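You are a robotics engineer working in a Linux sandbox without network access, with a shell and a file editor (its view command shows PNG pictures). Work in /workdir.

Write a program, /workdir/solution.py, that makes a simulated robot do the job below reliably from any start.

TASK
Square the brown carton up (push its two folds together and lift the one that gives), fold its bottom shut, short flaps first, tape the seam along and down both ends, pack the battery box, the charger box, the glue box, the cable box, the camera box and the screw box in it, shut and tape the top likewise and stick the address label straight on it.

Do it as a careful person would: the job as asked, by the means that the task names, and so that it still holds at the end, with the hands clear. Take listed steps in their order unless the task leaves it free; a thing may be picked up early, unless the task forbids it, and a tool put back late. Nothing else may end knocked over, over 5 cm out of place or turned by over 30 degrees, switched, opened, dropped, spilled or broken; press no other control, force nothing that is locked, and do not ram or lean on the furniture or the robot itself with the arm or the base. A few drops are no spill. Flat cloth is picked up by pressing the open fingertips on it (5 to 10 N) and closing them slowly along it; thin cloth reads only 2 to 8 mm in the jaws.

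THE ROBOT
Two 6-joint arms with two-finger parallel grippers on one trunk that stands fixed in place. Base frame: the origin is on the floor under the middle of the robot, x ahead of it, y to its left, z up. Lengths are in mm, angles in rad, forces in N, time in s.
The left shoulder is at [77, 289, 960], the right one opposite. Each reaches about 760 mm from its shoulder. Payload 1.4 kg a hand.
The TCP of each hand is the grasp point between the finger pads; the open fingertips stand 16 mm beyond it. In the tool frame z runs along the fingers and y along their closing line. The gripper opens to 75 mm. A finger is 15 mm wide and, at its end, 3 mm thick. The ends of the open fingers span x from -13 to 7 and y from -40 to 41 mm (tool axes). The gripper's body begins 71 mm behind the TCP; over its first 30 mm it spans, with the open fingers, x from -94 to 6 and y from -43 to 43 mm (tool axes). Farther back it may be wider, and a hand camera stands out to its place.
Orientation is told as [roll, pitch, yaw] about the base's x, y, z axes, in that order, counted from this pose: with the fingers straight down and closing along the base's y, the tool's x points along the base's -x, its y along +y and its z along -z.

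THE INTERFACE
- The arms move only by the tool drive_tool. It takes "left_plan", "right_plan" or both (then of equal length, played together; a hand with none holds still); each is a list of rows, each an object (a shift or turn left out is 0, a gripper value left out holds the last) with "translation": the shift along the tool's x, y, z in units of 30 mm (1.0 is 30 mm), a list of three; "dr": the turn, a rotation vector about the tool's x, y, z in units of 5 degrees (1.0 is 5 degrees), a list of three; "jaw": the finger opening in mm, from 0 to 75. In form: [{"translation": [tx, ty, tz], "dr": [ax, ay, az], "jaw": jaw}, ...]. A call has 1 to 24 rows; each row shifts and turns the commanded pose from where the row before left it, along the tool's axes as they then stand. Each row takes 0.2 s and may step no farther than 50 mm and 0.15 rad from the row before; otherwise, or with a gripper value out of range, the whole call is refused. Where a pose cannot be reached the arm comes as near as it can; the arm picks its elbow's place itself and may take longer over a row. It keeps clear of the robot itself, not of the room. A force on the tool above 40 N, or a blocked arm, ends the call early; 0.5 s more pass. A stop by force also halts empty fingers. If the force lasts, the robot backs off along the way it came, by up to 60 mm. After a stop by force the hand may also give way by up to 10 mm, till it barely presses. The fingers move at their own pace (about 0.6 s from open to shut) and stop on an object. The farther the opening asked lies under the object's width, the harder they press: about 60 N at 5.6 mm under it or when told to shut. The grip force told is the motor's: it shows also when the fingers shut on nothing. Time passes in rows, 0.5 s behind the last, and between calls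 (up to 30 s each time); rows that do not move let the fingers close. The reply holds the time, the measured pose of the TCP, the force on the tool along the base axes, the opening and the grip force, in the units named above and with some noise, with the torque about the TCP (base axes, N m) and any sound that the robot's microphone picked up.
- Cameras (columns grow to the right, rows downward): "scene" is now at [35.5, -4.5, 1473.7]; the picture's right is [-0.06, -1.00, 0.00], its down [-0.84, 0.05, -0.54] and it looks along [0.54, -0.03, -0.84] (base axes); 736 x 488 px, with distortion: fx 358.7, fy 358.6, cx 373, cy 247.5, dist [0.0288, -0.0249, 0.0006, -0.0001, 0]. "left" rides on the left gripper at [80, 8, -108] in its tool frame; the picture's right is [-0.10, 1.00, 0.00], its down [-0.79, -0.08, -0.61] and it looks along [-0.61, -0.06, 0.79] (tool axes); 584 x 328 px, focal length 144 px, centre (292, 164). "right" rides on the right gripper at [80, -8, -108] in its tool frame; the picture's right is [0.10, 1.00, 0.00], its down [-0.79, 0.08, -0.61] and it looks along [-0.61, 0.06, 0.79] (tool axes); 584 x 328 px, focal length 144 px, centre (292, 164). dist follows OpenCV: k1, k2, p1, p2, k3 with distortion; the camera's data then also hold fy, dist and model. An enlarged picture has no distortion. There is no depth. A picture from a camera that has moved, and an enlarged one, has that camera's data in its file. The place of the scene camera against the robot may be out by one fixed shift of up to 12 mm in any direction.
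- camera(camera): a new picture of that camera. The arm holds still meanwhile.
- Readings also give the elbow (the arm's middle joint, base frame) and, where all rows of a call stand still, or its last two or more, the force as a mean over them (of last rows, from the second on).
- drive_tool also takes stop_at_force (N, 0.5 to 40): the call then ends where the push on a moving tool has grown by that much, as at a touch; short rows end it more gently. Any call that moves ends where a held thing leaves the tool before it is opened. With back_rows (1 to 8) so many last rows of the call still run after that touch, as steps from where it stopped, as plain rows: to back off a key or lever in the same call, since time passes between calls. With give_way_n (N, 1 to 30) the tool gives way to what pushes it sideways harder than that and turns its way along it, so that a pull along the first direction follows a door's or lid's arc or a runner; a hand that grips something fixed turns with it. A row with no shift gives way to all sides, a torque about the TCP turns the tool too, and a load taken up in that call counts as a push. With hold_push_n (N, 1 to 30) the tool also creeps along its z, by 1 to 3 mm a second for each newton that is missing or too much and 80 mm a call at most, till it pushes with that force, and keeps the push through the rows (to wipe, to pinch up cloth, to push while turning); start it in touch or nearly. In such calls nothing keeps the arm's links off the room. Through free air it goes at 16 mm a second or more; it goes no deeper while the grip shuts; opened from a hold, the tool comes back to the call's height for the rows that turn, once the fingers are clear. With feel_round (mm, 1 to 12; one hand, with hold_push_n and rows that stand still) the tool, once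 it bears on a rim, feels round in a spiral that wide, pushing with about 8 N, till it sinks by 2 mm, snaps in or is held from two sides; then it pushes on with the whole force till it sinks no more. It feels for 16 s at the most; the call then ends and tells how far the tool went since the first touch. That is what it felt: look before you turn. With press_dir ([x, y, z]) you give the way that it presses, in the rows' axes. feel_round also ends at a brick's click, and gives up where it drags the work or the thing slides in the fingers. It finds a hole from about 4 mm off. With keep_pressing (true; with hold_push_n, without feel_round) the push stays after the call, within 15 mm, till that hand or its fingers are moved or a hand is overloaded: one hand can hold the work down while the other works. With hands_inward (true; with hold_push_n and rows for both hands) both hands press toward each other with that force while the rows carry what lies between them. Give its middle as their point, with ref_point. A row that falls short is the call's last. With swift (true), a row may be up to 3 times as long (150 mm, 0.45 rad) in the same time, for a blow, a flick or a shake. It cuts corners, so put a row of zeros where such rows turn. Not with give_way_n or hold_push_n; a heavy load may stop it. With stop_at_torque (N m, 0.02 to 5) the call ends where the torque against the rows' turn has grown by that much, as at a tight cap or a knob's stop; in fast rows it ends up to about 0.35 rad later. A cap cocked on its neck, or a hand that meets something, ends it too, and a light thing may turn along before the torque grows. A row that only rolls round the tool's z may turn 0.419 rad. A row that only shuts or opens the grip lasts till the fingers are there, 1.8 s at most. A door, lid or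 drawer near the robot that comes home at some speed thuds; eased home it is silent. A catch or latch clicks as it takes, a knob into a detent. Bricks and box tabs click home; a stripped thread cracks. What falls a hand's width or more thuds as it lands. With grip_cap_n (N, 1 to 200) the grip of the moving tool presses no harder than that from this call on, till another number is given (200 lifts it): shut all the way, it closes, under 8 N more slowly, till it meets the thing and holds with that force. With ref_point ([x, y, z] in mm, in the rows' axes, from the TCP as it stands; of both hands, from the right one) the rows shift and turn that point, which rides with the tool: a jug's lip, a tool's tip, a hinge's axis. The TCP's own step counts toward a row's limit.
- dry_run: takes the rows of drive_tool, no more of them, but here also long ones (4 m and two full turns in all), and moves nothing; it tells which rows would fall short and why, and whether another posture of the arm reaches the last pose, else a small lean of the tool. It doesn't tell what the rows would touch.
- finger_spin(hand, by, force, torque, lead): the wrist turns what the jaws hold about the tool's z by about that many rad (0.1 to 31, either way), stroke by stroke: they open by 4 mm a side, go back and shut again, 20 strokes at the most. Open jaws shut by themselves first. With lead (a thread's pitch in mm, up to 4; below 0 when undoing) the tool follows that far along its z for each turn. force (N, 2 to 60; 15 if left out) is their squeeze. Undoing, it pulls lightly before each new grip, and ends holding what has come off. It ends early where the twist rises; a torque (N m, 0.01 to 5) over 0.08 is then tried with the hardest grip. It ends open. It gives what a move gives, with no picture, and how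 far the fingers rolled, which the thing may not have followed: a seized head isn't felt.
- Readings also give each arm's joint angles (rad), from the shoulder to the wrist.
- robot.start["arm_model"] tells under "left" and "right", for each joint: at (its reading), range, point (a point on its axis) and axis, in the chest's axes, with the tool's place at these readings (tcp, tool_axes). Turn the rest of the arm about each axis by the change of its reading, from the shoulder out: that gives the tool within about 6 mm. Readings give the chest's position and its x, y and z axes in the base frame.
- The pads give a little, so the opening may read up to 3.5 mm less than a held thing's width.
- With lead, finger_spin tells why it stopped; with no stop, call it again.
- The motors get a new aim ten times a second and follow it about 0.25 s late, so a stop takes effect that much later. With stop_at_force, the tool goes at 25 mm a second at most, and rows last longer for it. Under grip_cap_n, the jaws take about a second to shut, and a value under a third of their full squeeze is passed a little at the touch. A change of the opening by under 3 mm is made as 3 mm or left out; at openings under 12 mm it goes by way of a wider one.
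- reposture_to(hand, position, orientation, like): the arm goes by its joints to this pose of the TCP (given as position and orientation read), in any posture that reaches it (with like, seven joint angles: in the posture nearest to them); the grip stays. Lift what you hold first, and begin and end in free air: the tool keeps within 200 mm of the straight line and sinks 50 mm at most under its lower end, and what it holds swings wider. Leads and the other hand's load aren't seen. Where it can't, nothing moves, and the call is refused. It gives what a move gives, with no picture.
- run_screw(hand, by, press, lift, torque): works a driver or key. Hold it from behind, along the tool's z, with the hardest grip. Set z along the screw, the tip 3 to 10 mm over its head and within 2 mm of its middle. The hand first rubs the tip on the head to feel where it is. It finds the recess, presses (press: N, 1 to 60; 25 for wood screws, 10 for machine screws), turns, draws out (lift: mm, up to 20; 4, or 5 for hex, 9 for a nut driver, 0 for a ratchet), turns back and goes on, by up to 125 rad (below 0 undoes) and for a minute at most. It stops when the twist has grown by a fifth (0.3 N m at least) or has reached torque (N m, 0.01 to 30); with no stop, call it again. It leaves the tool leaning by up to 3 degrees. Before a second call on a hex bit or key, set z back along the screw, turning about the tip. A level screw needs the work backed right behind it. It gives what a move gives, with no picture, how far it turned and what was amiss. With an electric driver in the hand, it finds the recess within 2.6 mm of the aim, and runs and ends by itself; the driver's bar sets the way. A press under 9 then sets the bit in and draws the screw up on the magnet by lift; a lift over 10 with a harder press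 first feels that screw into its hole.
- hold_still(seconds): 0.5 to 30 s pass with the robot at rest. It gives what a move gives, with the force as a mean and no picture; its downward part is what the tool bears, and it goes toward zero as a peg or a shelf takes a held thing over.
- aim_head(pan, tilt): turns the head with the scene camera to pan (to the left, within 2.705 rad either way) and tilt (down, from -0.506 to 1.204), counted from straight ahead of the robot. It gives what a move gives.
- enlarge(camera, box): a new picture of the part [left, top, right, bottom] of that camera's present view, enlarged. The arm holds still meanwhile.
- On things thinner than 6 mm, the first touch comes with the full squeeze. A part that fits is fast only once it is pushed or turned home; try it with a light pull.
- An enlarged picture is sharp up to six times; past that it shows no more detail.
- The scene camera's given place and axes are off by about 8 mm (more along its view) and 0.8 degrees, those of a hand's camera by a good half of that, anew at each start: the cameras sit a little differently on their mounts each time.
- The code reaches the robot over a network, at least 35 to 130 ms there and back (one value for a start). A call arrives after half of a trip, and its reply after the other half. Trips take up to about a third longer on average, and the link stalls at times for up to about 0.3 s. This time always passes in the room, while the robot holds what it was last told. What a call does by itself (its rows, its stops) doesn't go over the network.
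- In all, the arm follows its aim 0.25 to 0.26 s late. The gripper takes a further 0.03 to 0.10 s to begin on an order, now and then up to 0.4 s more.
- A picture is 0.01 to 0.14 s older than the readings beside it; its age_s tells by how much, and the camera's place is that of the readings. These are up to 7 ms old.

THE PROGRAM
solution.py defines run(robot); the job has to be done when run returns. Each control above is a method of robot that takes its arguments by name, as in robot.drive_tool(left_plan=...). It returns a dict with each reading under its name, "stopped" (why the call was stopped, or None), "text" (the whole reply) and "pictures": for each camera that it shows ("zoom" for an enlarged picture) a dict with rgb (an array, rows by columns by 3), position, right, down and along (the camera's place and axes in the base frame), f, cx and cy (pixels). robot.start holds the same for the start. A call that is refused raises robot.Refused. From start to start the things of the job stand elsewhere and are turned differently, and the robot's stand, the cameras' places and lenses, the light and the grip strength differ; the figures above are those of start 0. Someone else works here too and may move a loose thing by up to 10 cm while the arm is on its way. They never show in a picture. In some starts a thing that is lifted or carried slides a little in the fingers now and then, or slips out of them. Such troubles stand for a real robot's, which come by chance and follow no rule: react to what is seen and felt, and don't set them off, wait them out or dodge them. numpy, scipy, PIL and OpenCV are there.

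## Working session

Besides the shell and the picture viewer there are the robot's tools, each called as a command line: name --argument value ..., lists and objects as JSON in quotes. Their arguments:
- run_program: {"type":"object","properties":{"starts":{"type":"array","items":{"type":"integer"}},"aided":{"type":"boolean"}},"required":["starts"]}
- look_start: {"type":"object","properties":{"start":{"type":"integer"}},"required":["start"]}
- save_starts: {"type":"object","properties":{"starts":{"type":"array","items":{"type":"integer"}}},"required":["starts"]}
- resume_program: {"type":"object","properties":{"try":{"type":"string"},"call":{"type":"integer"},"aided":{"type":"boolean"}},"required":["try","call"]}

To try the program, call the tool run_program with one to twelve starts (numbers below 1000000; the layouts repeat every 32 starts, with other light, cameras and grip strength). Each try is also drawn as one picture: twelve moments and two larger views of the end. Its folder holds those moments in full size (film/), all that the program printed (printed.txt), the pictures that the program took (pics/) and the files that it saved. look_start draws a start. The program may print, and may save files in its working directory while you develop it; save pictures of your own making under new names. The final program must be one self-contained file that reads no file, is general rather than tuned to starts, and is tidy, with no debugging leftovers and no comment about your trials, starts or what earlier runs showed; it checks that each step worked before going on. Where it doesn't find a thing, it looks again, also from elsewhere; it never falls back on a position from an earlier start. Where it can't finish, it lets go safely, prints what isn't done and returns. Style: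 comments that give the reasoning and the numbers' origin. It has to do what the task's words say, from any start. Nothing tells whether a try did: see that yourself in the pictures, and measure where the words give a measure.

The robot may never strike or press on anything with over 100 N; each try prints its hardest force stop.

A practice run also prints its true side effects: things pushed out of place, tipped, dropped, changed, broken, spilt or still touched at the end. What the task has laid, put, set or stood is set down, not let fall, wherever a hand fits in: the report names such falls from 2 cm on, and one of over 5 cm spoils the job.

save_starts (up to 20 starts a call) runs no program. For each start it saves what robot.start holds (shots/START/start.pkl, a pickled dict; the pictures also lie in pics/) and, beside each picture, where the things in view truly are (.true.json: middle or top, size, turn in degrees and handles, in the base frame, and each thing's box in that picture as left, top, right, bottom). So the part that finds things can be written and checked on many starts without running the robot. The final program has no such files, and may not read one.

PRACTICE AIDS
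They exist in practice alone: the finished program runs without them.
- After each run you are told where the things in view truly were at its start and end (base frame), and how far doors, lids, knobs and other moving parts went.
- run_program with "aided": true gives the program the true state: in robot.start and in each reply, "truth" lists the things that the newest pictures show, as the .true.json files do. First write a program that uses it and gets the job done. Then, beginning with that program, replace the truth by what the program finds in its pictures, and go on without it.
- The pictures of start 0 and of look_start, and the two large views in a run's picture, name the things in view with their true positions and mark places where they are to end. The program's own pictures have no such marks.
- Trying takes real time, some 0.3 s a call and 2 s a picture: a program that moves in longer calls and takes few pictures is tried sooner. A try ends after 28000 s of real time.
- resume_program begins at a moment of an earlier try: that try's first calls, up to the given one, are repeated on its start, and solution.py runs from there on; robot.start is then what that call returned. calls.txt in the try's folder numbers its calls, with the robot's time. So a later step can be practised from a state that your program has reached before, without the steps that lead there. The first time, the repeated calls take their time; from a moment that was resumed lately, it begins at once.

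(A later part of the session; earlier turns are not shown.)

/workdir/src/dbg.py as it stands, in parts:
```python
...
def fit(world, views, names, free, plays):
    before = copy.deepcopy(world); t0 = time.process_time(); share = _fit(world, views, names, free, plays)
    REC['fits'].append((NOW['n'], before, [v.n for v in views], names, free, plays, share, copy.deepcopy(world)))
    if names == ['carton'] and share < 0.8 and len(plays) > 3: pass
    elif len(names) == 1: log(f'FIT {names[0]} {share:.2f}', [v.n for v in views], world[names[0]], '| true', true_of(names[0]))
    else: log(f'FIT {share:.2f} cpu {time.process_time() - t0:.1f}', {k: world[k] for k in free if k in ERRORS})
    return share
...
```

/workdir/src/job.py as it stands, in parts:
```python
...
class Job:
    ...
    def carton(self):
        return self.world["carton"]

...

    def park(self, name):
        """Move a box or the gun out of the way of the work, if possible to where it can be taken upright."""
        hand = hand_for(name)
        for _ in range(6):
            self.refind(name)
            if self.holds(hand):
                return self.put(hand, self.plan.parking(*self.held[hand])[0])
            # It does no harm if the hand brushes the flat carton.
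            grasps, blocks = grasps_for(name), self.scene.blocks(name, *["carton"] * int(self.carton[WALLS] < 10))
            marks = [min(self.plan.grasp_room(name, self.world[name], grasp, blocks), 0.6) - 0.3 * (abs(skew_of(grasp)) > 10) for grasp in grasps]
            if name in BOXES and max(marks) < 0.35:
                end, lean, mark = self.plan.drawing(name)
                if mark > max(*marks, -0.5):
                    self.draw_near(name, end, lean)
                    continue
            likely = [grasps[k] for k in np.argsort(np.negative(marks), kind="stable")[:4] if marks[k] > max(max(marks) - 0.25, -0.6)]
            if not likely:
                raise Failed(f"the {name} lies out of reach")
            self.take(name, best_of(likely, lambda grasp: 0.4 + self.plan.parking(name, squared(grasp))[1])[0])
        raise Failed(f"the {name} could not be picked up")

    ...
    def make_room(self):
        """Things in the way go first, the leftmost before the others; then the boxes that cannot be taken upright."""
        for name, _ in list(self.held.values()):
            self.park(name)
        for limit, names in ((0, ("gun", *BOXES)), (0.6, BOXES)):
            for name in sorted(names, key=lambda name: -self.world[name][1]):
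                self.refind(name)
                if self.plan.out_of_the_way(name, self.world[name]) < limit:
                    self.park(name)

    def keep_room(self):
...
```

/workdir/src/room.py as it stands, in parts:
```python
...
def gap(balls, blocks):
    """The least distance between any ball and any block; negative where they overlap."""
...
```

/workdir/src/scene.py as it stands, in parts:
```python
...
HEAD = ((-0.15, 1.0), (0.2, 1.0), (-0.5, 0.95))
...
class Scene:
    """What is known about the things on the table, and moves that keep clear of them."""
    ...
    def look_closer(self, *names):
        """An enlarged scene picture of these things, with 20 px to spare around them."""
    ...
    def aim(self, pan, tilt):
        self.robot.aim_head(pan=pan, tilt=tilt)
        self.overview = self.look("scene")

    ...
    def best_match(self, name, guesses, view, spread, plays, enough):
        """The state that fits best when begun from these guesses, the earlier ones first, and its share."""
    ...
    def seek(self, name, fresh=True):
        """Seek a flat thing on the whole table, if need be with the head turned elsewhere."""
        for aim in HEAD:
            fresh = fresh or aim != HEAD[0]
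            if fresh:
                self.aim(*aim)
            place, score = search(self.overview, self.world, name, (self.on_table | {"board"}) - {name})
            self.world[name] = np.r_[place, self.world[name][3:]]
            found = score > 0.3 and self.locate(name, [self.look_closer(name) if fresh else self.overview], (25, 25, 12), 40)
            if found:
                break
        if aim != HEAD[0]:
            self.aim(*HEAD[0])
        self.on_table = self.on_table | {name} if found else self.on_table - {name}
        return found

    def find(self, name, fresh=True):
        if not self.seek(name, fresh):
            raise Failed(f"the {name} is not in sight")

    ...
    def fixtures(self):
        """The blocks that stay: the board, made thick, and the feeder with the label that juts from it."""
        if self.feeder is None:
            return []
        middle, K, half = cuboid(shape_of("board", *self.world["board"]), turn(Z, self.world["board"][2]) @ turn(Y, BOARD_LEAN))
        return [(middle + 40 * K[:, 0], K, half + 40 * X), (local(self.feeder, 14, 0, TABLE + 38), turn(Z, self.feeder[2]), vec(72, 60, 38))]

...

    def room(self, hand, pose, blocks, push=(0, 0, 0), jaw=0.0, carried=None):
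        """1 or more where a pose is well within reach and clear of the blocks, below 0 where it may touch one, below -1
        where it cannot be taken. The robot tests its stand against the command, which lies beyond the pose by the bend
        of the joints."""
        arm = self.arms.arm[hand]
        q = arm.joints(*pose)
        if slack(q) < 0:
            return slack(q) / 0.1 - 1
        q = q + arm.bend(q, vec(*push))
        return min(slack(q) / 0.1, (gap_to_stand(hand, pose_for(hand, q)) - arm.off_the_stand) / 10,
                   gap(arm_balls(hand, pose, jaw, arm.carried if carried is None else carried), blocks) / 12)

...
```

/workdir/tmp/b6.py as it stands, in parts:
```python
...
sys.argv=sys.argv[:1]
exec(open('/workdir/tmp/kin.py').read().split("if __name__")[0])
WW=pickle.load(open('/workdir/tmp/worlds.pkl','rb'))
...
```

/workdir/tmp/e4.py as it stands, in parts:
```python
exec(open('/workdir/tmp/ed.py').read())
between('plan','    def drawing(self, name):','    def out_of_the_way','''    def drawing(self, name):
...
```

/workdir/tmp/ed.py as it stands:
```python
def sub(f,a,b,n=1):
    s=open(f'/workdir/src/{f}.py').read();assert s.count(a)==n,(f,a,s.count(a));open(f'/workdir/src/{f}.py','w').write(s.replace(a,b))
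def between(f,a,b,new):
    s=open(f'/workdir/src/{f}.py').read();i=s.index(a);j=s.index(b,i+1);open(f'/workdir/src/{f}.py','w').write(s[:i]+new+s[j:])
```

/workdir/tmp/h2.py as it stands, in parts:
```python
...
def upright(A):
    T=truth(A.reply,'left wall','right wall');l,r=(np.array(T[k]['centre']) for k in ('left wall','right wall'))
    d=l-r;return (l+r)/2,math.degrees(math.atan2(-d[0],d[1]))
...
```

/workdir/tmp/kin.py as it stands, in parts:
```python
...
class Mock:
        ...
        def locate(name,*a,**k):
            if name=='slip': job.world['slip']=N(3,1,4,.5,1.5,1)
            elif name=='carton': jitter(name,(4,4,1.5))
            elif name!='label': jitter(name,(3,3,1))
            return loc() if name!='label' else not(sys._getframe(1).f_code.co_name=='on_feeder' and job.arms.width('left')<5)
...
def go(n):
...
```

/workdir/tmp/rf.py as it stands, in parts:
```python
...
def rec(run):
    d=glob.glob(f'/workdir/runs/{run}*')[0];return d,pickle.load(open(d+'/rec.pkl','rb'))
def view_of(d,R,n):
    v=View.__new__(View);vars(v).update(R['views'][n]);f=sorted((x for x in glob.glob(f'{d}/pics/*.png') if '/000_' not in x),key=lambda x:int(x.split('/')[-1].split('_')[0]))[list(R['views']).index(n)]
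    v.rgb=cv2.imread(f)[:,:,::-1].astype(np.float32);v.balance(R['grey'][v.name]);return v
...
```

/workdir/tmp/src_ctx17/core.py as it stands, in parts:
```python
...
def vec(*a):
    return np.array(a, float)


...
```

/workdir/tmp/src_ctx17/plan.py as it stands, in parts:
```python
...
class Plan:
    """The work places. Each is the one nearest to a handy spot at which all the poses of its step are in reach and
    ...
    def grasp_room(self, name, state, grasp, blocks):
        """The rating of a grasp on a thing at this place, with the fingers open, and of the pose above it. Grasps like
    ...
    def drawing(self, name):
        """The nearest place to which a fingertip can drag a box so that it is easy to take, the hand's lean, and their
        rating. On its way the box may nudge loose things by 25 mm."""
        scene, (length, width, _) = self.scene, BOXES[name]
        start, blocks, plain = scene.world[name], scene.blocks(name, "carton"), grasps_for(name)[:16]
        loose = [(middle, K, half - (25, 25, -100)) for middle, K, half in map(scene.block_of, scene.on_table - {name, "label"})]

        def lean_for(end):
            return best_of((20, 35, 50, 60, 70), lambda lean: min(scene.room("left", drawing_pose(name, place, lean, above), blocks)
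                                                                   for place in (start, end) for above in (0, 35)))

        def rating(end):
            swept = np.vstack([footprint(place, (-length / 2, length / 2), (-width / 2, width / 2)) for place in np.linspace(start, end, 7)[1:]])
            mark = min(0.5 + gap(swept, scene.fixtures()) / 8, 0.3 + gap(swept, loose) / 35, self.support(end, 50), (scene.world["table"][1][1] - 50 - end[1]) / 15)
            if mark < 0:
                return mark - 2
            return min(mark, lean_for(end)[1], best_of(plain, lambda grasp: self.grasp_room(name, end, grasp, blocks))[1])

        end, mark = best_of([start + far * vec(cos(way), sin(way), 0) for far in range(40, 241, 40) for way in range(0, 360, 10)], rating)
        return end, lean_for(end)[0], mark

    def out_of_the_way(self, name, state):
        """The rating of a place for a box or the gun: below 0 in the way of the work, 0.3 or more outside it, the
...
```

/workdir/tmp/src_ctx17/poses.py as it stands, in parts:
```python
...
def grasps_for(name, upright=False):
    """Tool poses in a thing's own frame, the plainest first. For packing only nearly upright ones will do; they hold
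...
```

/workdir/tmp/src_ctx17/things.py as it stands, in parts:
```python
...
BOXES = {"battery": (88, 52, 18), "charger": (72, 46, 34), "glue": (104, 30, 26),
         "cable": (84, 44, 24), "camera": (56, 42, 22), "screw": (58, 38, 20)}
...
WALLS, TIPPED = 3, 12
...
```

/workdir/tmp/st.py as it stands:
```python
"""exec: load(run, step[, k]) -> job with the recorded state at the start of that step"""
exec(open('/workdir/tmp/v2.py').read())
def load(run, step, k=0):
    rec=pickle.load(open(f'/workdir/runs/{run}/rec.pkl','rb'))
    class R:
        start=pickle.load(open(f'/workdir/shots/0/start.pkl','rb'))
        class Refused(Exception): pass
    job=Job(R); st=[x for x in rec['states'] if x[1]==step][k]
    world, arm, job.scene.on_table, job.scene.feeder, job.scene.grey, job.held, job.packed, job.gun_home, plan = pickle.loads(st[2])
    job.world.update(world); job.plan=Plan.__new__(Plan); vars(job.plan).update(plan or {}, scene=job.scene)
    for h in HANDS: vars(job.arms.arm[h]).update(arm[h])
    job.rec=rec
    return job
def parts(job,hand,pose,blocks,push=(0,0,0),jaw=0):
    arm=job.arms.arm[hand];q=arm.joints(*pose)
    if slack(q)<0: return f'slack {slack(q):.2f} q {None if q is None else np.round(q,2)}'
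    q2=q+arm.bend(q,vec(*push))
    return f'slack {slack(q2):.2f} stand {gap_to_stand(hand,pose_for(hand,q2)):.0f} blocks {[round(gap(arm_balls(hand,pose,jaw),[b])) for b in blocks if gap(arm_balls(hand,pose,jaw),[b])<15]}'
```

```bash
cd /workdir; sed -n '/===== make room/,/EXC make_room/p' runs/104_start19/log.txt | cut -c1-150 | tail -32; grep PLAN runs/104_start19/log.txt; python3 -c "
from PIL import Image
import glob
f=sorted(glob.glob('runs/104_start19/pics/*.png'))
L=[x for x in f if 'left' in x][-2:]+[x for x in f if 'zoom' in x][-1:]+[x for x in f if 'scene' in x][-1:]
o=Image.new('RGB',(1300,800))
for k,n in enumerate(L):
    i=Image.open(n); i.thumbnail((650,430)); o.paste(i,(k%2*650,k//2*360))
o.save('tmp/t.png')"
```

```text
[ 69  119]    m4 r:[ 419 -583  755] lag[-2 -1 -3] P[0 0 0] w22 
[ 70  120]    m1 r:[ 419 -581  752] lag[-1 -2  0] P[0 0 0] w38 
[ 71  122]    m5 r:[ 420 -580  813] lag[-2 -3  2] P[0 0 0] w38 
[ 72  122]    FIT gun 0.86 [72] [ 474.5 -545.2   19.4] | true [484.0, -542.0, 769.0] 19.0 tilt 0 @72
[ 72  122]  > park camera
[ 72  122]   > draw_near camera [477.5 166.1  61.3] 35
[ 73  127]    m18 l:[664  96 798] lag[ 2  1 -1] P[0 0 0] w0 
[ 74  127]    FIT camera 0.78 [74] [667.9  96.3  60.5] | true [673.0, 101.0, 751.0] -119.0 tilt 0 @74
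[ 75  128]    m2 l:[664  96 771] lag[3 0 3] P[0 0 0] w0 
[ 76  129]    m1 l:[670  97 775] lag[-2 -1 -1] P[0 0 0] w0 
[ 77  130]    m1 l:[666  97 770] lag[ 1 -1  4] P[0 0 0] w0 
[ 78  130]    m1 l:[669  97 775] lag[-1  0 -1] P[0 0 0] w0 
[ 79  132]    m3 l:[666  96 761] lag[2 0 1] P[ 0  0 -3] w0 
[ 80  137]    m24 l:[475 166 744] lag[ 2  0 18] P[ 0  0 -3] w0 
[ 81  138]    m2 l:[462 172 745] lag[16 -6 17] P[ 0  0 -3] w0 
[ 82  140]    m4 l:[478 165 796] lag[-1  1  1] P[0 0 0] w0 
[ 83  140]    FIT camera 0.00 [83] [478.2 165.2  60.5] | true [624.0, 125.0, 761.0] -118.0 tilt 90 @83
[ 83  140]    FIT camera 0.00 [83] [478.2 165.2  70.5] | true [624.0, 125.0, 761.0] -118.0 tilt 90 @83
[ 83  140]    FIT camera 0.00 [83] [478.2 165.2  50.5] | true [624.0, 125.0, 761.0] -118.0 tilt 90 @83
[ 83  140]    FIT camera 0.00 [83] [478.2 165.2  80.5] | true [624.0, 125.0, 761.0] -118.0 tilt 90 @83
[ 83  140]    FIT camera 0.00 [83] [478.2 165.2  40.5] | true [624.0, 125.0, 761.0] -118.0 tilt 90 @83
[ 83  140]    FIT camera 0.00 [83] [478.2 165.2  90.5] | true [624.0, 125.0, 761.0] -118.0 tilt 90 @83
[ 83  140]    FIT camera 0.00 [83] [478.2 165.2  30.5] | true [624.0, 125.0, 761.0] -118.0 tilt 90 @83
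[ 83  140]    FIT camera 0.00 [83] [478.2 165.2 100.5] | true [624.0, 125.0, 761.0] -118.0 tilt 90 @83
[ 83  140]    FIT camera 0.00 [83] [478.2 165.2  20.5] | true [624.0, 125.0, 761.0] -118.0 tilt 90 @83
[ 84  145]    m22 l:[153 543 983] lag[-1 -1  1] P[0 0 0] w0 
[ 87  146]    FIT camera 0.46 [87] [625.8 131.4  61.2] | true [624.0, 125.0, 761.0] -118.0 tilt 90 @87
[ 90  148]    FIT camera 0.27 [90] [628.5 117.   72.6] | true [624.0, 125.0, 761.0] -118.0 tilt 90 @90
[ 93  149]    FIT camera 0.38 [93] [629.  134.2  60.2] | true [624.0, 125.0, 761.0] -118.0 tilt 90 @93
[ 95  151]    EXC draw_near Failed('the camera is not in sight')
[ 95  151]   EXC park Failed('the camera is not in sight')
[ 95  151]  EXC make_room Failed('the camera is not in sight')
[ 42   78] PLAN [400. -50.   0.] [ 430. -105.   44.] [400. -50.   0.] [473.9 -25.2  14.8] table [ 234.  -805.   854.   528.8] board [ 721.5 -182.5   -2.9]
```

View /workdir/tmp/t.png

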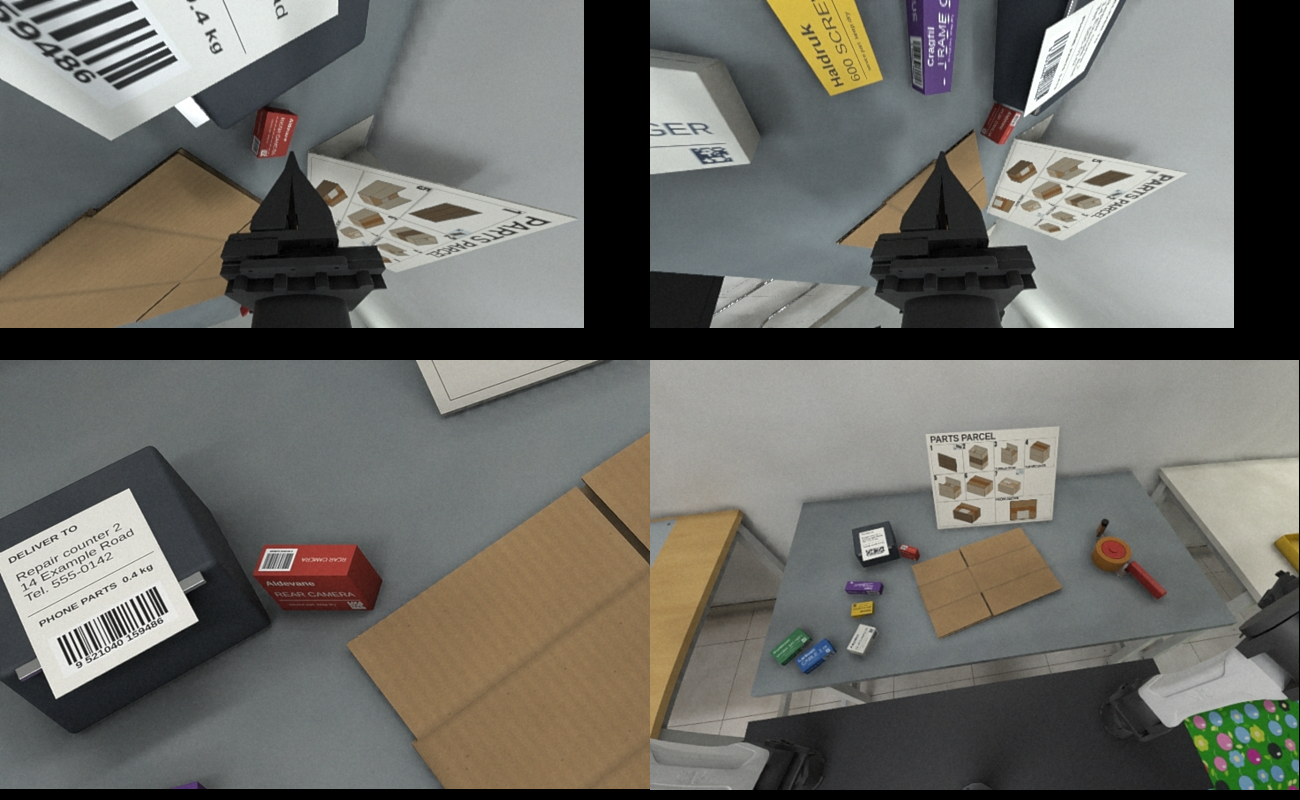

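```bash
cd /workdir; grep -n 'BOXES' src/things.py src/poses.py src/core.py | cut -c1-200; sed -n '/^def frame_of/,/^def entry_pose/p' src/poses.py | head -90; sed -n '/^def packing_pose/,/^def label_spot/p' src/poses.py | head -30
```

```text
src/things.py:7:BOXES = {"battery": (88, 52, 18), "charger": (72, 46, 34), "glue": (104, 30, 26),
src/things.py:47:    (length, width, height), material = BOXES[name], material_of(name)
src/things.py:102:    if name in BOXES:
src/poses.py:72:        length, width, height = BOXES[name]
src/poses.py:92:    length, _, height = BOXES[name]
src/poses.py:103:    return tip_at(vec(*place[:2], TABLE + BOXES[name][2] + above), leaning(heading(place - SHOULDER["left"]), lean, 0, 75))
src/poses.py:117:    across = 21.0 if name == "gun" else BOXES[name][1 if abs(grasp[1][1, 1]) > 0.7 else 0]
src/poses.py:130:    height = TABLE + 2 * CARD + sum(BOXES[other][2] for other in under) + BOXES[name][1] / 2 * abs(sin(lean))
def frame_of(name, state):
    return on_table(state, GUN_HEIGHT if name == "gun" else TABLE)


def grasps_for(name, upright=False):
    """Tool poses in a thing's own frame, the plainest first. For packing only nearly upright ones will do; they hold
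    a box 18 mm off its middle, so that the hand's bulk and its camera both fit between the carton's ends. A thing that
    lies far off and crosswise is taken askew."""
    if name == "gun":
        others = [(skew, forward, roll) for skew in (0, 25, -25) for forward, roll in ((0, 0), (15, 0), (30, 0), (40, 0), (15, 180), (-15, 180), (-15, 0))]
        return [TAPE_GRIP] + [(CARRY_POINT, leaning(skew, forward, 0, roll)) for skew, forward, roll in others if not upright]
    length, _, height = BOXES[name]
    # Leant farther to the side, the higher finger would pass over the box.
    slants = itertools.product((0, 20, -20), (0, 9, -9))
    leans = [(0, 10, 0)] if upright else [(skew, f * s, side) for skew, side in slants for f in (0, 10, 20, 30, 40, 46, 53) for s in (1, -1)]
    yaws = (0, 180) if upright or length > 60 else (0, 180, 90, 270)
    return [tip_at(turn(Z, yaw) @ vec(18 * upright, 0, max(height - 15, 5 + 10 * abs(sin(forward)))), leaning(yaw + skew, forward, side))
            for skew, forward, side in leans for yaw in yaws]


def drawing_pose(name, place, lean, above=0.0):
    """The left fingertip on the middle of a box's top."""
    return tip_at(vec(*place[:2], TABLE + BOXES[name][2] + above), leaning(heading(place - SHOULDER["left"]), lean, 0, 75))


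def skew_of(grasp):
    return wrap(heading(grasp[1][:, 1]), 90)


def squared(grasp):
    """The grasp once the closing fingers have turned the thing square to them."""
    return grasp[0], turn(Z, -skew_of(grasp)) @ grasp[1]


def width_in(name, grasp):
    """How wide the thing is between the fingers, which cover some 30 mm of its length."""
    across = 21.0 if name == "gun" else BOXES[name][1 if abs(grasp[1][1, 1]) > 0.7 else 0]
    return (across + 30 * abs(sin(skew_of(grasp)))) / cos(skew_of(grasp))


# Where each box goes: how far ahead of the carton's middle, on which other box, and how far the hand leans for it
# to get its bulk past the wall. The ends stay free for the short flaps to swing in.
LANES = {"battery": (-3, (), 0), "charger": (54, (), 22), "glue": (-55, (), -14),
         "cable": (-3, ("battery",), 0), "camera": (50, ("charger",), 18), "screw": (-3, ("battery", "cable"), 0)}


def packing_pose(place, name, grasp):
    """The left hand lengthwise in the carton, camera to the left: only so does it fit in."""
    ahead, under, lean = LANES[name]
    height = TABLE + 2 * CARD + sum(BOXES[other][2] for other in under) + BOXES[name][1] / 2 * abs(sin(lean))
    K = turn(Z, place[2]) @ turn(Y, -lean) @ turn(Z, 90 if grasp[1][0, 0] > 0 else -90)
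    return compose((local(place, ahead, 0, height), K), grasp)


def entry_pose(place, lean):
def packing_pose(place, name, grasp):
    """The left hand lengthwise in the carton, camera to the left: only so does it fit in."""
    ahead, under, lean = LANES[name]
    height = TABLE + 2 * CARD + sum(BOXES[other][2] for other in under) + BOXES[name][1] / 2 * abs(sin(lean))
    K = turn(Z, place[2]) @ turn(Y, -lean) @ turn(Z, 90 if grasp[1][0, 0] > 0 else -90)
    return compose((local(place, ahead, 0, height), K), grasp)


def entry_pose(place, lean):
    """A held box just over the open top flaps."""
    return tip_at(local(place, 0, -12, MIDDLE[3] + HALF_HIGH + FLAP + 42), leaning(place[2], lean * 2 / 3, -lean, 90))


def label_pose(place, along, height, roll, skew, lean=55):
    """One left finger over the label and one under it, pitched about its short side; skew brings the arm in from the left."""
    return tip_at(local(place, along, 0, height), turn(Z, place[2]) @ turn(Y, 90 - lean) @ leaning(skew, 90, 0, roll))


def label_spot(place):
```

```bash
cd /workdir; sed -n 5,12p src/things.py; cat > tmp/e1.py <<'E'
exec(open('/workdir/tmp/ed.py').read())
sub('scene','''            found = score > 0.3 and self.locate(name, [self.look_closer(name) if fresh else self.overview], (25, 25, 12), 40)
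            if found:
''','''            view = self.look_closer(name) if fresh else self.overview
            if name in BOXES:
                self.see_which_side_up(name, view)
            found = score > 0.3 and self.locate(name, [view], (25, 25, 12), 40)
            if found:
''')
sub('scene','''    def find(self, name''','''    def see_which_side_up(self, name, view):
        """A box that has fallen or toppled may lie on its side. BOXES is given its size as it lies."""
        def share(size):
            BOXES[name] = size
            return self.best_match(name, [self.world[name]], view, (25, 25, 12), (40, 10, 4), 1)[1]

        height, width, length = sorted(BOXES[name])
        flat, on_its_side = (length, width, height), (length, height, width)
        BOXES[name] = on_its_side if share(on_its_side) > max(share(flat) + 0.15, 0.6) else flat

    def find(self, name''')
sub('scene','''    def room(self, hand''','''    def obstacles(self, name):
        """The blocks to be minded in getting at a thing; it does no harm if the hand brushes the flat carton."""
        return self.blocks(name, *["carton"] * int(self.world["carton"][WALLS] < 10))

    def room(self, hand''')
sub('plan','scene.blocks(name, "carton"), grasps_for(name)[:16]','scene.obstacles(name), grasps_for(name)[:16]')
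sub('job','''            # It does no harm if the hand brushes the flat carton.
            grasps, blocks = grasps_for(name), self.scene.blocks(name, *["carton"] * int(self.carton[WALLS] < 10))
''','''            grasps, blocks = grasps_for(name), self.scene.obstacles(name)
''')
sub('job','''    def park(self, name):
        """Move a box or the gun out of the way of the work, if possible to where it can be taken upright."""''','''    def park(self, name, may_wait=False):
        """Move a box or the gun out of the way of the work, if possible to where it can be taken upright. One that
        may wait is not dragged through a narrow gap, where it could catch and topple."""''')
sub('job','''                end, lean, mark = self.plan.drawing(name)
''','''                end, lean, mark = self.plan.drawing(name)
                if may_wait and max(*marks, mark - 0.7) < 0:
                    return
''')
sub('job','''                if self.plan.out_of_the_way(name, self.world[name]) < limit:
                    self.park(name)
''','''                if self.plan.out_of_the_way(name, self.world[name]) < limit:
                    self.park(name, may_wait=limit > 0)
''')
E
python3 tmp/e1.py; cat >> tmp/kin.py <<'E'
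E
grep -n "counts" tmp/kin.py | head -3 | cut -c1-220
```

```text
CORNERS = np.array(list(itertools.product((0, 1), repeat=3)), float)
# Length, width and height, in the order of packing.
BOXES = {"battery": (88, 52, 18), "charger": (72, 46, 34), "glue": (104, 30, 26),
         "cable": (84, 44, 24), "camera": (56, 42, 22), "screw": (58, 38, 20)}
# The carton: half its inner length and width, half a wall's height, flap length and card thickness.
HALF_LONG, HALF_WIDE, HALF_HIGH, FLAP, CARD = 120.0, 85.0, 51.0, 86.0, 3.6
# Height of the walls' middle when it rests on a long wall, the open top flaps, the other wall, the bottom.
MIDDLE = TABLE + vec(HALF_WIDE + CARD, HALF_HIGH + FLAP - 1, HALF_WIDE + CARD, HALF_HIGH + 1.5)
95:                rob.counts[nm]=rob.counts.get(nm,0)+1
99:    rob.counts={}
120:    head=f'{n}({n%32}): {rob.counts}' if n>=32 else f'{n}: near {p.near:.0f} tip {p.tipping} tape {p.taping} pack {p.packing} sq {p.squaring} {rob.counts} calls {rob.n} pics {rob.pics} T {rob.rows*.2+rob.n*.6:.0f} cp
```

```bash
cd /workdir; cat > tmp/e1.py <<'E'
exec(open('/workdir/tmp/ed.py').read())
between('scene','''            view = self.look_closer(name) if fresh else self.overview''','''        if aim != HEAD[0]:
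            self.aim(*HEAD[0])''','''            found = score > 0.3
            if found:
                view = self.look_closer(name) if fresh else self.overview
                if name in BOXES:
                    self.see_which_side_up(name, view)
                found = self.locate(name, [view], (25, 25, 12), 40)
            if found:
                break
''')
s=open('/workdir/tmp/kin.py').read()
if 'DRAW' not in s:
    s=s.replace("    rob.counts={}\n","""    rob.counts={}
    def drawing(self,name,_d=Plan.drawing):
        r=_d(self,name);out.append(f'  DRAW {name} {np.round(self.scene.world[name])} -> {np.round(r[0])} lean {r[1]} mark {r[2]:.2f} walls {self.scene.world["carton"][3]:.0f}');return r
    Plan.drawing=drawing
""")
    s=s.replace("def drawing(self,name,_d=Plan.drawing)","def drawing(self,name,_d=_DRAW)").replace("def go(","_DRAW=Plan.drawing\ndef go(",1)
    open('/workdir/tmp/kin.py','w').write(s)
E
python3 tmp/e1.py; grep -n 'out=\[\]\|_DRAW' tmp/kin.py | cut -c1-120; timeout 570 python3 -W ignore tmp/kin.py 0 15 19 20 28 30 31 13 25 11 2>&1 | sed 's/near.*{/{/; s/calls.*cpu//' | cut -c1-170
```

```text
100:    def drawing(self,name,_d=_DRAW):
112:_DRAW=Plan.drawing
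114:    W=pickle.load(open('/workdir/tmp/worlds.pkl','rb'))[n%32];rob,job=mock_job(n,W);t0=time.time();out=[];ims=[];tim
multiprocessing.pool.RemoteTraceback: 
"""
Traceback (most recent call last):
  File "/workdir/tmp/kin.py", line 118, in go
    try: step()
         ~~~~^^
  File "/workdir/src/job.py", line 211, in make_room
    self.park(name, may_wait=limit > 0)
    ~~~~~~~~~^^^^^^^^^^^^^^^^^^^^^^^^^^
  File "/workdir/src/job.py", line 171, in park
    end, lean, mark = self.plan.drawing(name)
                      ~~~~~~~~~~~~~~~~~^^^^^^
  File "/workdir/tmp/kin.py", line 101, in drawing
    r=_d(self,name);out.append(f'  DRAW {name} {np.round(self.scene.world[name])} -> {np.round(r[0])} lean {r[1]} mark {r[2]:.2f} walls {self.scene.world["carton"][3]:.0f
                    ^^^
NameError: name 'out' is not defined. Did you mean: 'oct'?
"""

The above exception was the direct cause of the following exception:

Traceback (most recent call last):
  File "/workdir/tmp/kin.py", line 133, in <module>
    for text,im in (mp.Pool(2).imap(go,N) if len(N)>1 else map(go,N)): print(text,flush=True);ims.append(im)
                    ^^^^^^^^^^^^^^^^^^^^^^^^^^^^^^^^^^^^^^^^^^^^^^^^
NameError: name 'out' is not defined
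```

```bash
cd /workdir; sed -i '101s/out.append(/rob.notes.append(/; s/^    rob.counts={}$/    rob.counts={};rob.notes=[]/; s/return .\\n..join(\[head\]+out)/return "\\n".join([head]+rob.notes+out)/' tmp/kin.py; timeout 570 python3 -W ignore tmp/kin.py 0 15 19 20 28 30 31 13 25 11 2>&1 | sed 's/near.*{/{/; s/calls.*cpu//' | cut -c1-170
```

```text
0: {'put': 9, 'draw_near': 1, 'slide_flat': 1, 'carry': 7}  22 []
  DRAW cable [ 577.   56. -111.] -> [ 526.  117. -111.] lean 20 mark 1.00 walls 2
15: {'put': 8, 'draw_near': 1, 'slide_flat': 1, 'carry': 7}  21 []
  DRAW cable [ 618.  113. -106.] -> [ 500.   92. -106.] lean 35 mark 1.00 walls 2
19: {'put': 6, 'slide_flat': 1, 'carry': 6}  19 []
20: {'put': 10, 'slide_flat': 4, 'carry': 7}  38 ['stick the label on 13s']
28: {'put': 6, 'draw_near': 1, 'slide_flat': 1, 'carry': 6}  21 []
  DRAW charger [ 634.    0. -127.] -> [ 461.  100. -127.] lean 35 mark 0.70 walls 2
30: {'put': 6, 'draw_near': 1, 'slide_flat': 1, 'carry': 6}  20 []
  DRAW cable [560. -31.  93.] -> [483.  61.  93.] lean 35 mark 0.23 walls 2
31: {'put': 9, 'draw_near': 1, 'slide_flat': 1, 'carry': 6}  22 []
  DRAW charger [ 671.  226. -136.] -> [ 620.  287. -136.] lean 35 mark 1.00 walls 2
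13: {'put': 8, 'slide_flat': 1, 'carry': 7}  27 []
25: {'put': 8, 'slide_flat': 1, 'carry': 6}  19 []
11: {'put': 6, 'slide_flat': 1, 'carry': 6}  19 []
```

```bash
cd /workdir; timeout 570 python3 -W ignore tmp/kin.py 51 83 115 147 179 60 92 124 62 94 126 52 84 47 2>&1 | sed 's/near.*{/{/; s/calls.*cpu//' | cut -c1-170; cat > tmp/c1.py <<'E'
exec(open('/workdir/tmp/st.py').read())
np.set_printoptions(precision=0,suppress=True,linewidth=200)
job=load('104_start19','make room'); plan=job.plan; w=job.world
w['battery']=vec(359,447,-45)
def show():
    print(plan.out_of_the_way('camera',w['camera']), max(plan.grasp_room('camera',w['camera'],g,job.scene.obstacles('camera')) for g in grasps_for('camera')), plan.drawing('camera'))
show()
w['carton']=np.r_[plan.packing, 90, [90]*4, [0]*4, 3]; show()
E
OMP_NUM_THREADS=1 python3 -W ignore tmp/c1.py
```

```text
51(19): {'put': 7, 'slide_flat': 1, 'carry': 6}
83(19): {'put': 7, 'slide_flat': 1, 'carry': 6}
115(19): {'put': 6, 'slide_flat': 1, 'carry': 6}
147(19): {'put': 6, 'slide_flat': 1, 'carry': 6}
179(19): {'put': 7, 'slide_flat': 1, 'carry': 6}
60(28): {'put': 6, 'draw_near': 1, 'slide_flat': 1, 'carry': 6}
  DRAW charger [ 628.   -2. -127.] -> [ 454.   98. -127.] lean 35 mark 0.70 walls 2
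92(28): {'put': 6, 'draw_near': 1, 'slide_flat': 1, 'carry': 6}
  DRAW charger [ 619.   -6. -127.] -> [ 446.   94. -127.] lean 35 mark 0.70 walls 2
124(28): {'put': 6, 'draw_near': 1, 'slide_flat': 1, 'carry': 6}
  DRAW charger [ 632.   -3. -127.] -> [ 459.   97. -127.] lean 35 mark 0.70 walls 2
62(30): {'put': 7, 'draw_near': 1, 'slide_flat': 1, 'carry': 6}
  DRAW cable [554. -40.  93.] -> [451.  83.  93.] lean 35 mark 0.23 walls 2
94(30): {'put': 7, 'draw_near': 1, 'slide_flat': 2, 'carry': 6}
  DRAW cable [566. -28.  93.] -> [463.  95.  93.] lean 35 mark 0.23 walls 2
126(30): {'put': 6, 'draw_near': 1, 'slide_flat': 1, 'carry': 6}
  DRAW cable [560. -30.  93.] -> [483.  62.  93.] lean 35 mark 0.23 walls 2
52(20): {'put': 10, 'slide_flat': 4, 'carry': 8}
84(20): {'put': 10, 'slide_flat': 4, 'carry': 7}
47(15): {'put': 9, 'draw_near': 1, 'slide_flat': 1, 'carry': 7}
  DRAW cable [ 614.  114. -106.] -> [ 496.   93. -106.] lean 35 mark 1.00 walls 2
0.3 0.34859108584634174 (array([477., 166.,  61.]), 35, np.float64(0.5102595244163712))
0.3 0.34859108584634174 (array([477., 166.,  61.]), 35, np.float64(0.5102595244163712))
```

```bash
cd /workdir; cat > tmp/e1.py <<'E'
exec(open('/workdir/tmp/ed.py').read())
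sub('job','''                if mark > max(*marks, -0.5):''','''                if mark > max(max(marks) + 0.5, -0.5):''')
sub('plan','min(0.5 + gap(swept, scene.fixtures()) / 8,','min(0.3 + gap(swept, scene.fixtures()) / 10,')
E
python3 tmp/e1.py; timeout 570 python3 -W ignore tmp/kin.py 0 15 28 30 31 60 62 94 2>&1 | sed 's/near.*{/{/; s/calls.*cpu//' | cut -c1-170; cat > tmp/c7.py <<'E'
__name__='x'
exec(open('/workdir/tmp/rf.py').read())
d,R=rec('104_start19')
for n,w,vs,names,free,plays,share,after in R['fits']:
    if names==['camera'] and n in (87,90,93):
        v=view_of(d,R,vs[0]); sc=Scene.__new__(Scene); sc.world=w; sc.see_which_side_up('camera',v); print(share,BOXES['camera'],fit(w,[v],names,free,plays),w['camera'])
E
OMP_NUM_THREADS=1 python3 -W ignore tmp/c7.py; for r in 104_start0 104_start11 104_start13; do grep -B7 -A3 -m1 'EXC' runs/$r/log.txt | cut -c1-150; done
```

```text
0: {'put': 9, 'draw_near': 1, 'slide_flat': 1, 'carry': 7}  21 []
  DRAW cable [ 577.   56. -111.] -> [ 526.  117. -111.] lean 20 mark 1.00 walls 2
15: {'put': 8, 'draw_near': 1, 'slide_flat': 1, 'carry': 7}  21 []
  DRAW cable [ 618.  113. -106.] -> [ 500.   92. -106.] lean 35 mark 1.00 walls 2
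28: {'put': 6, 'draw_near': 1, 'slide_flat': 1, 'carry': 6}  19 []
  DRAW charger [ 634.    0. -127.] -> [ 426.  120. -127.] lean 35 mark 0.66 walls 2
30: {'put': 6, 'slide_flat': 1, 'carry': 6}  19 []
  DRAW cable [560. -31.  93.] -> [483.  61.  93.] lean 35 mark 0.23 walls 2
31: {'put': 9, 'draw_near': 1, 'slide_flat': 1, 'carry': 6}  20 []
  DRAW charger [ 671.  226. -136.] -> [ 620.  287. -136.] lean 35 mark 1.00 walls 2
60(28): {'put': 6, 'draw_near': 1, 'slide_flat': 1, 'carry': 6}
  DRAW charger [ 628.   -2. -127.] -> [ 420.  118. -127.] lean 35 mark 0.66 walls 2
62(30): {'put': 7, 'slide_flat': 1, 'carry': 6}
  DRAW cable [554. -40.  93.] -> [477.  52.  93.] lean 35 mark 0.23 walls 2
94(30): {'put': 7, 'slide_flat': 1, 'carry': 6}
  DRAW cable [566. -28.  93.] -> [412. 156.  93.] lean 35 mark 0.23 walls 2
0.4583333333333333 (56, 42, 22) 0.98989898989899 [617.4 122.3  60.9]
0.27 (56, 42, 22) 1.0 [615.1 120.9  61.1]
0.37755102040816324 (56, 42, 22) 0.9901960784313726 [619.8 124.4  60.9]
[616 1100]  FIT carton 0.69 [616] [ 438.  -104.9   44.9   88.6   90.    90.    90.    90.    90.    25.8   90.    26.8    3. ] | true inside [396.0, -
[616 1100]  FIT carton 0.52 [616] [ 439.1 -104.6   44.6   88.8   90.    90.    90.    90.    90.    25.4   90.     0.     3. ] | true inside [396.0, -
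[616 1100]  FIT carton 0.77 [616] [ 437.9 -104.8   44.9   88.5   90.    90.    90.    90.    90.    -0.3   90.    53.8    3. ] | true inside [396.0, -
[616 1100]  FIT carton 0.70 [616] [ 438.3 -104.8   44.9   88.6   90.    90.    90.    90.    90.    -0.3   90.    26.2    3. ] | true inside [396.0, -
[616 1100]  FIT carton 0.49 [616] [ 439.1 -104.6   44.6   88.8   90.    90.    90.    90.    90.    -0.7   90.     0.     3. ] | true inside [396.0, -
[616 1100]  > lay_tape
[619 1104]   m24 r:[ 498 -632  842] lag[0 0 0] P[0 0 0] w0 
[619 1104]   EXC lay_tape Failed('a move was cut short (stopped in row 6 (right hand): the held thing left the tool; the commanded pose is now the mea
[619 1104]  EXC tape Failed('a move was cut short (stopped in row 6 (right hand): the held thing left the tool; the commanded pose is now the measured
[619 1104] > back_off
[620 1105]  m3 l:[153 545 982] lag[0 0 0] P[0 0 0] w0 r:[ 511 -630  857] lag[-12  -2 -15] P[0 0 0] w0 
[384  733]   m2 l:[264 446 777] lag[ 0  0 -2] P[0 0 0] w75 
[385  734]   m1 l:[263 445 773] lag[1 1 1] P[0 0 0] w75 
[386  735]   m1 l:[264 446 775] lag[0 0 0] P[0 0 0] w75 
[387  736]   m4 l:[265 446 748] lag[-1  0 -1] P[0 0 0] w75 
[388  738]   m1 l:[265 446 747] lag[0 0 0] P[0 0 0] w51 
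[389  738]   m1 l:[265 446 747] lag[0 0 0] P[0 0 0] w51 
[392  743]   m5 l:[264 446 793] lag[0 0 0] P[0 0 0] w0 
[392  743]   EXC take Failed('a move was cut short (stopped in row 5 (left hand): the held thing left the tool; the commanded pose is now the measured
[392  743]  EXC pack Failed('a move was cut short (stopped in row 5 (left hand): the held thing left the tool; the commanded pose is now the measured 
[392  743] > back_off
[393  744]  m3 l:[264 446 793] lag[0 0 0] P[0 0 0] w0 r:[ 154 -541  986] lag[0 0 0] P[0 0 0] w0 
[437  800]   m1 l:[516 282 786] lag[1 1 1] P[0 0 0] w70 
[438  802]   m4 l:[514 282 760] lag[ 2  1 -1] P[0 0 0] w70 
[439  802]   m1 l:[515 283 757] lag[2 0 2] P[0 0 0] w70 
[440  805]   m1 l:[518 283 757] lag[-1  0  2] P[0 0 0] w1 
[441  806]   m1 l:[518 283 757] lag[-1  0  2] P[0 0 0] w1 
[442  807]   m1 l:[518 283 757] lag[-1  0  2] P[0 0 0] w70 
[443  808]   m4 l:[515 285 815] lag[ 2 -1 -1] P[0 0 0] w70 
[443  808]   EXC take Failed('the fingers did not close on the charger')
[443  808]  EXC pack Failed('the fingers did not close on the charger')
[443  808] > back_off
[444  810]  m3 l:[516 284 819] lag[-1  1 -4] P[0 0 0] w70 r:[ 145 -539  984] lag[ 2 -1 -1] P[0 0 0] w0 
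```

```bash
cd /workdir; sed -n 32,56p src/things.py; sed -n 96,106p src/things.py; grep -n 'cache' src/*.py; grep -A12 '^\[444' runs/104_start13/log.txt | grep FIT | cut -c1-130; grep '^\[43[3-6]' runs/104_start13/log.txt | grep 'FIT char' | cut -c1-130
```

```text
def on_table(state, height):
    """The pose of a thing whose state begins with x, y and yaw."""
    return vec(state[0], state[1], height), turn(Z, state[2])


def placed(parts, pose):
    return [part @ pose[1].T + pose[0] for part in parts]


def material_of(box):
    return "white" if box == "charger" else box


def box_shape(name, state):
    """The white box shows against the table by its bright top alone, the others by their colour."""
    (length, width, height), material = BOXES[name], material_of(name)
    foot = height if material == "white" else 0
    part = block((-length / 2, -width / 2, foot), (length / 2, width / 2, height))
    return [(material, p) for p in placed([part], on_table(state, TABLE))]


def label_shape(state):
    """The state is x, y, yaw and height."""
    half = vec(*LABEL, 0) / 2
    return [("white", p) for p in placed([block(-half, half)], on_table(state, state[3]))]
    middle, K = on_table(state, MIDDLE[tipped])
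    return [("card", p) for p in placed(parts, (middle, K @ turn(Y, 90 * tipped)))]


@functools.lru_cache(64)
def shape_of(name, *state):
    if name in BOXES:
        return box_shape(name, state)
    if name == "gun":
        return gun_shape(on_table(state, GUN_HEIGHT))
    return {"carton": carton_shape, "label": label_shape, "board": board_shape}[name](state)
src/things.py:100:@functools.lru_cache(64)
[449  818]  FIT carton 0.99 [449] [381.  -51.5   1.   91.5  90.   90.   90.   90.   -0.1   0.   -0.6   0.3   3. ] | true inside [3
[451  822]   FIT charger 0.00 [451] [498.5 283.6  -0.4] | true [586.0, 225.0, 757.0] 0.0 tilt 0 @451
[451  822]   FIT charger 0.00 [451] [498.5 283.6   9.6] | true [586.0, 225.0, 757.0] 0.0 tilt 0 @451
[451  822]   FIT charger 0.00 [451] [498.5 283.6 -10.4] | true [586.0, 225.0, 757.0] 0.0 tilt 0 @451
[451  822]   FIT charger 0.00 [451] [498.5 283.6  19.6] | true [586.0, 225.0, 757.0] 0.0 tilt 0 @451
[434  798]   FIT charger 1.00 [434] [498.5 283.6  -0.4] | true [507.0, 280.0, 757.0] 0.0 tilt 0 @434
```

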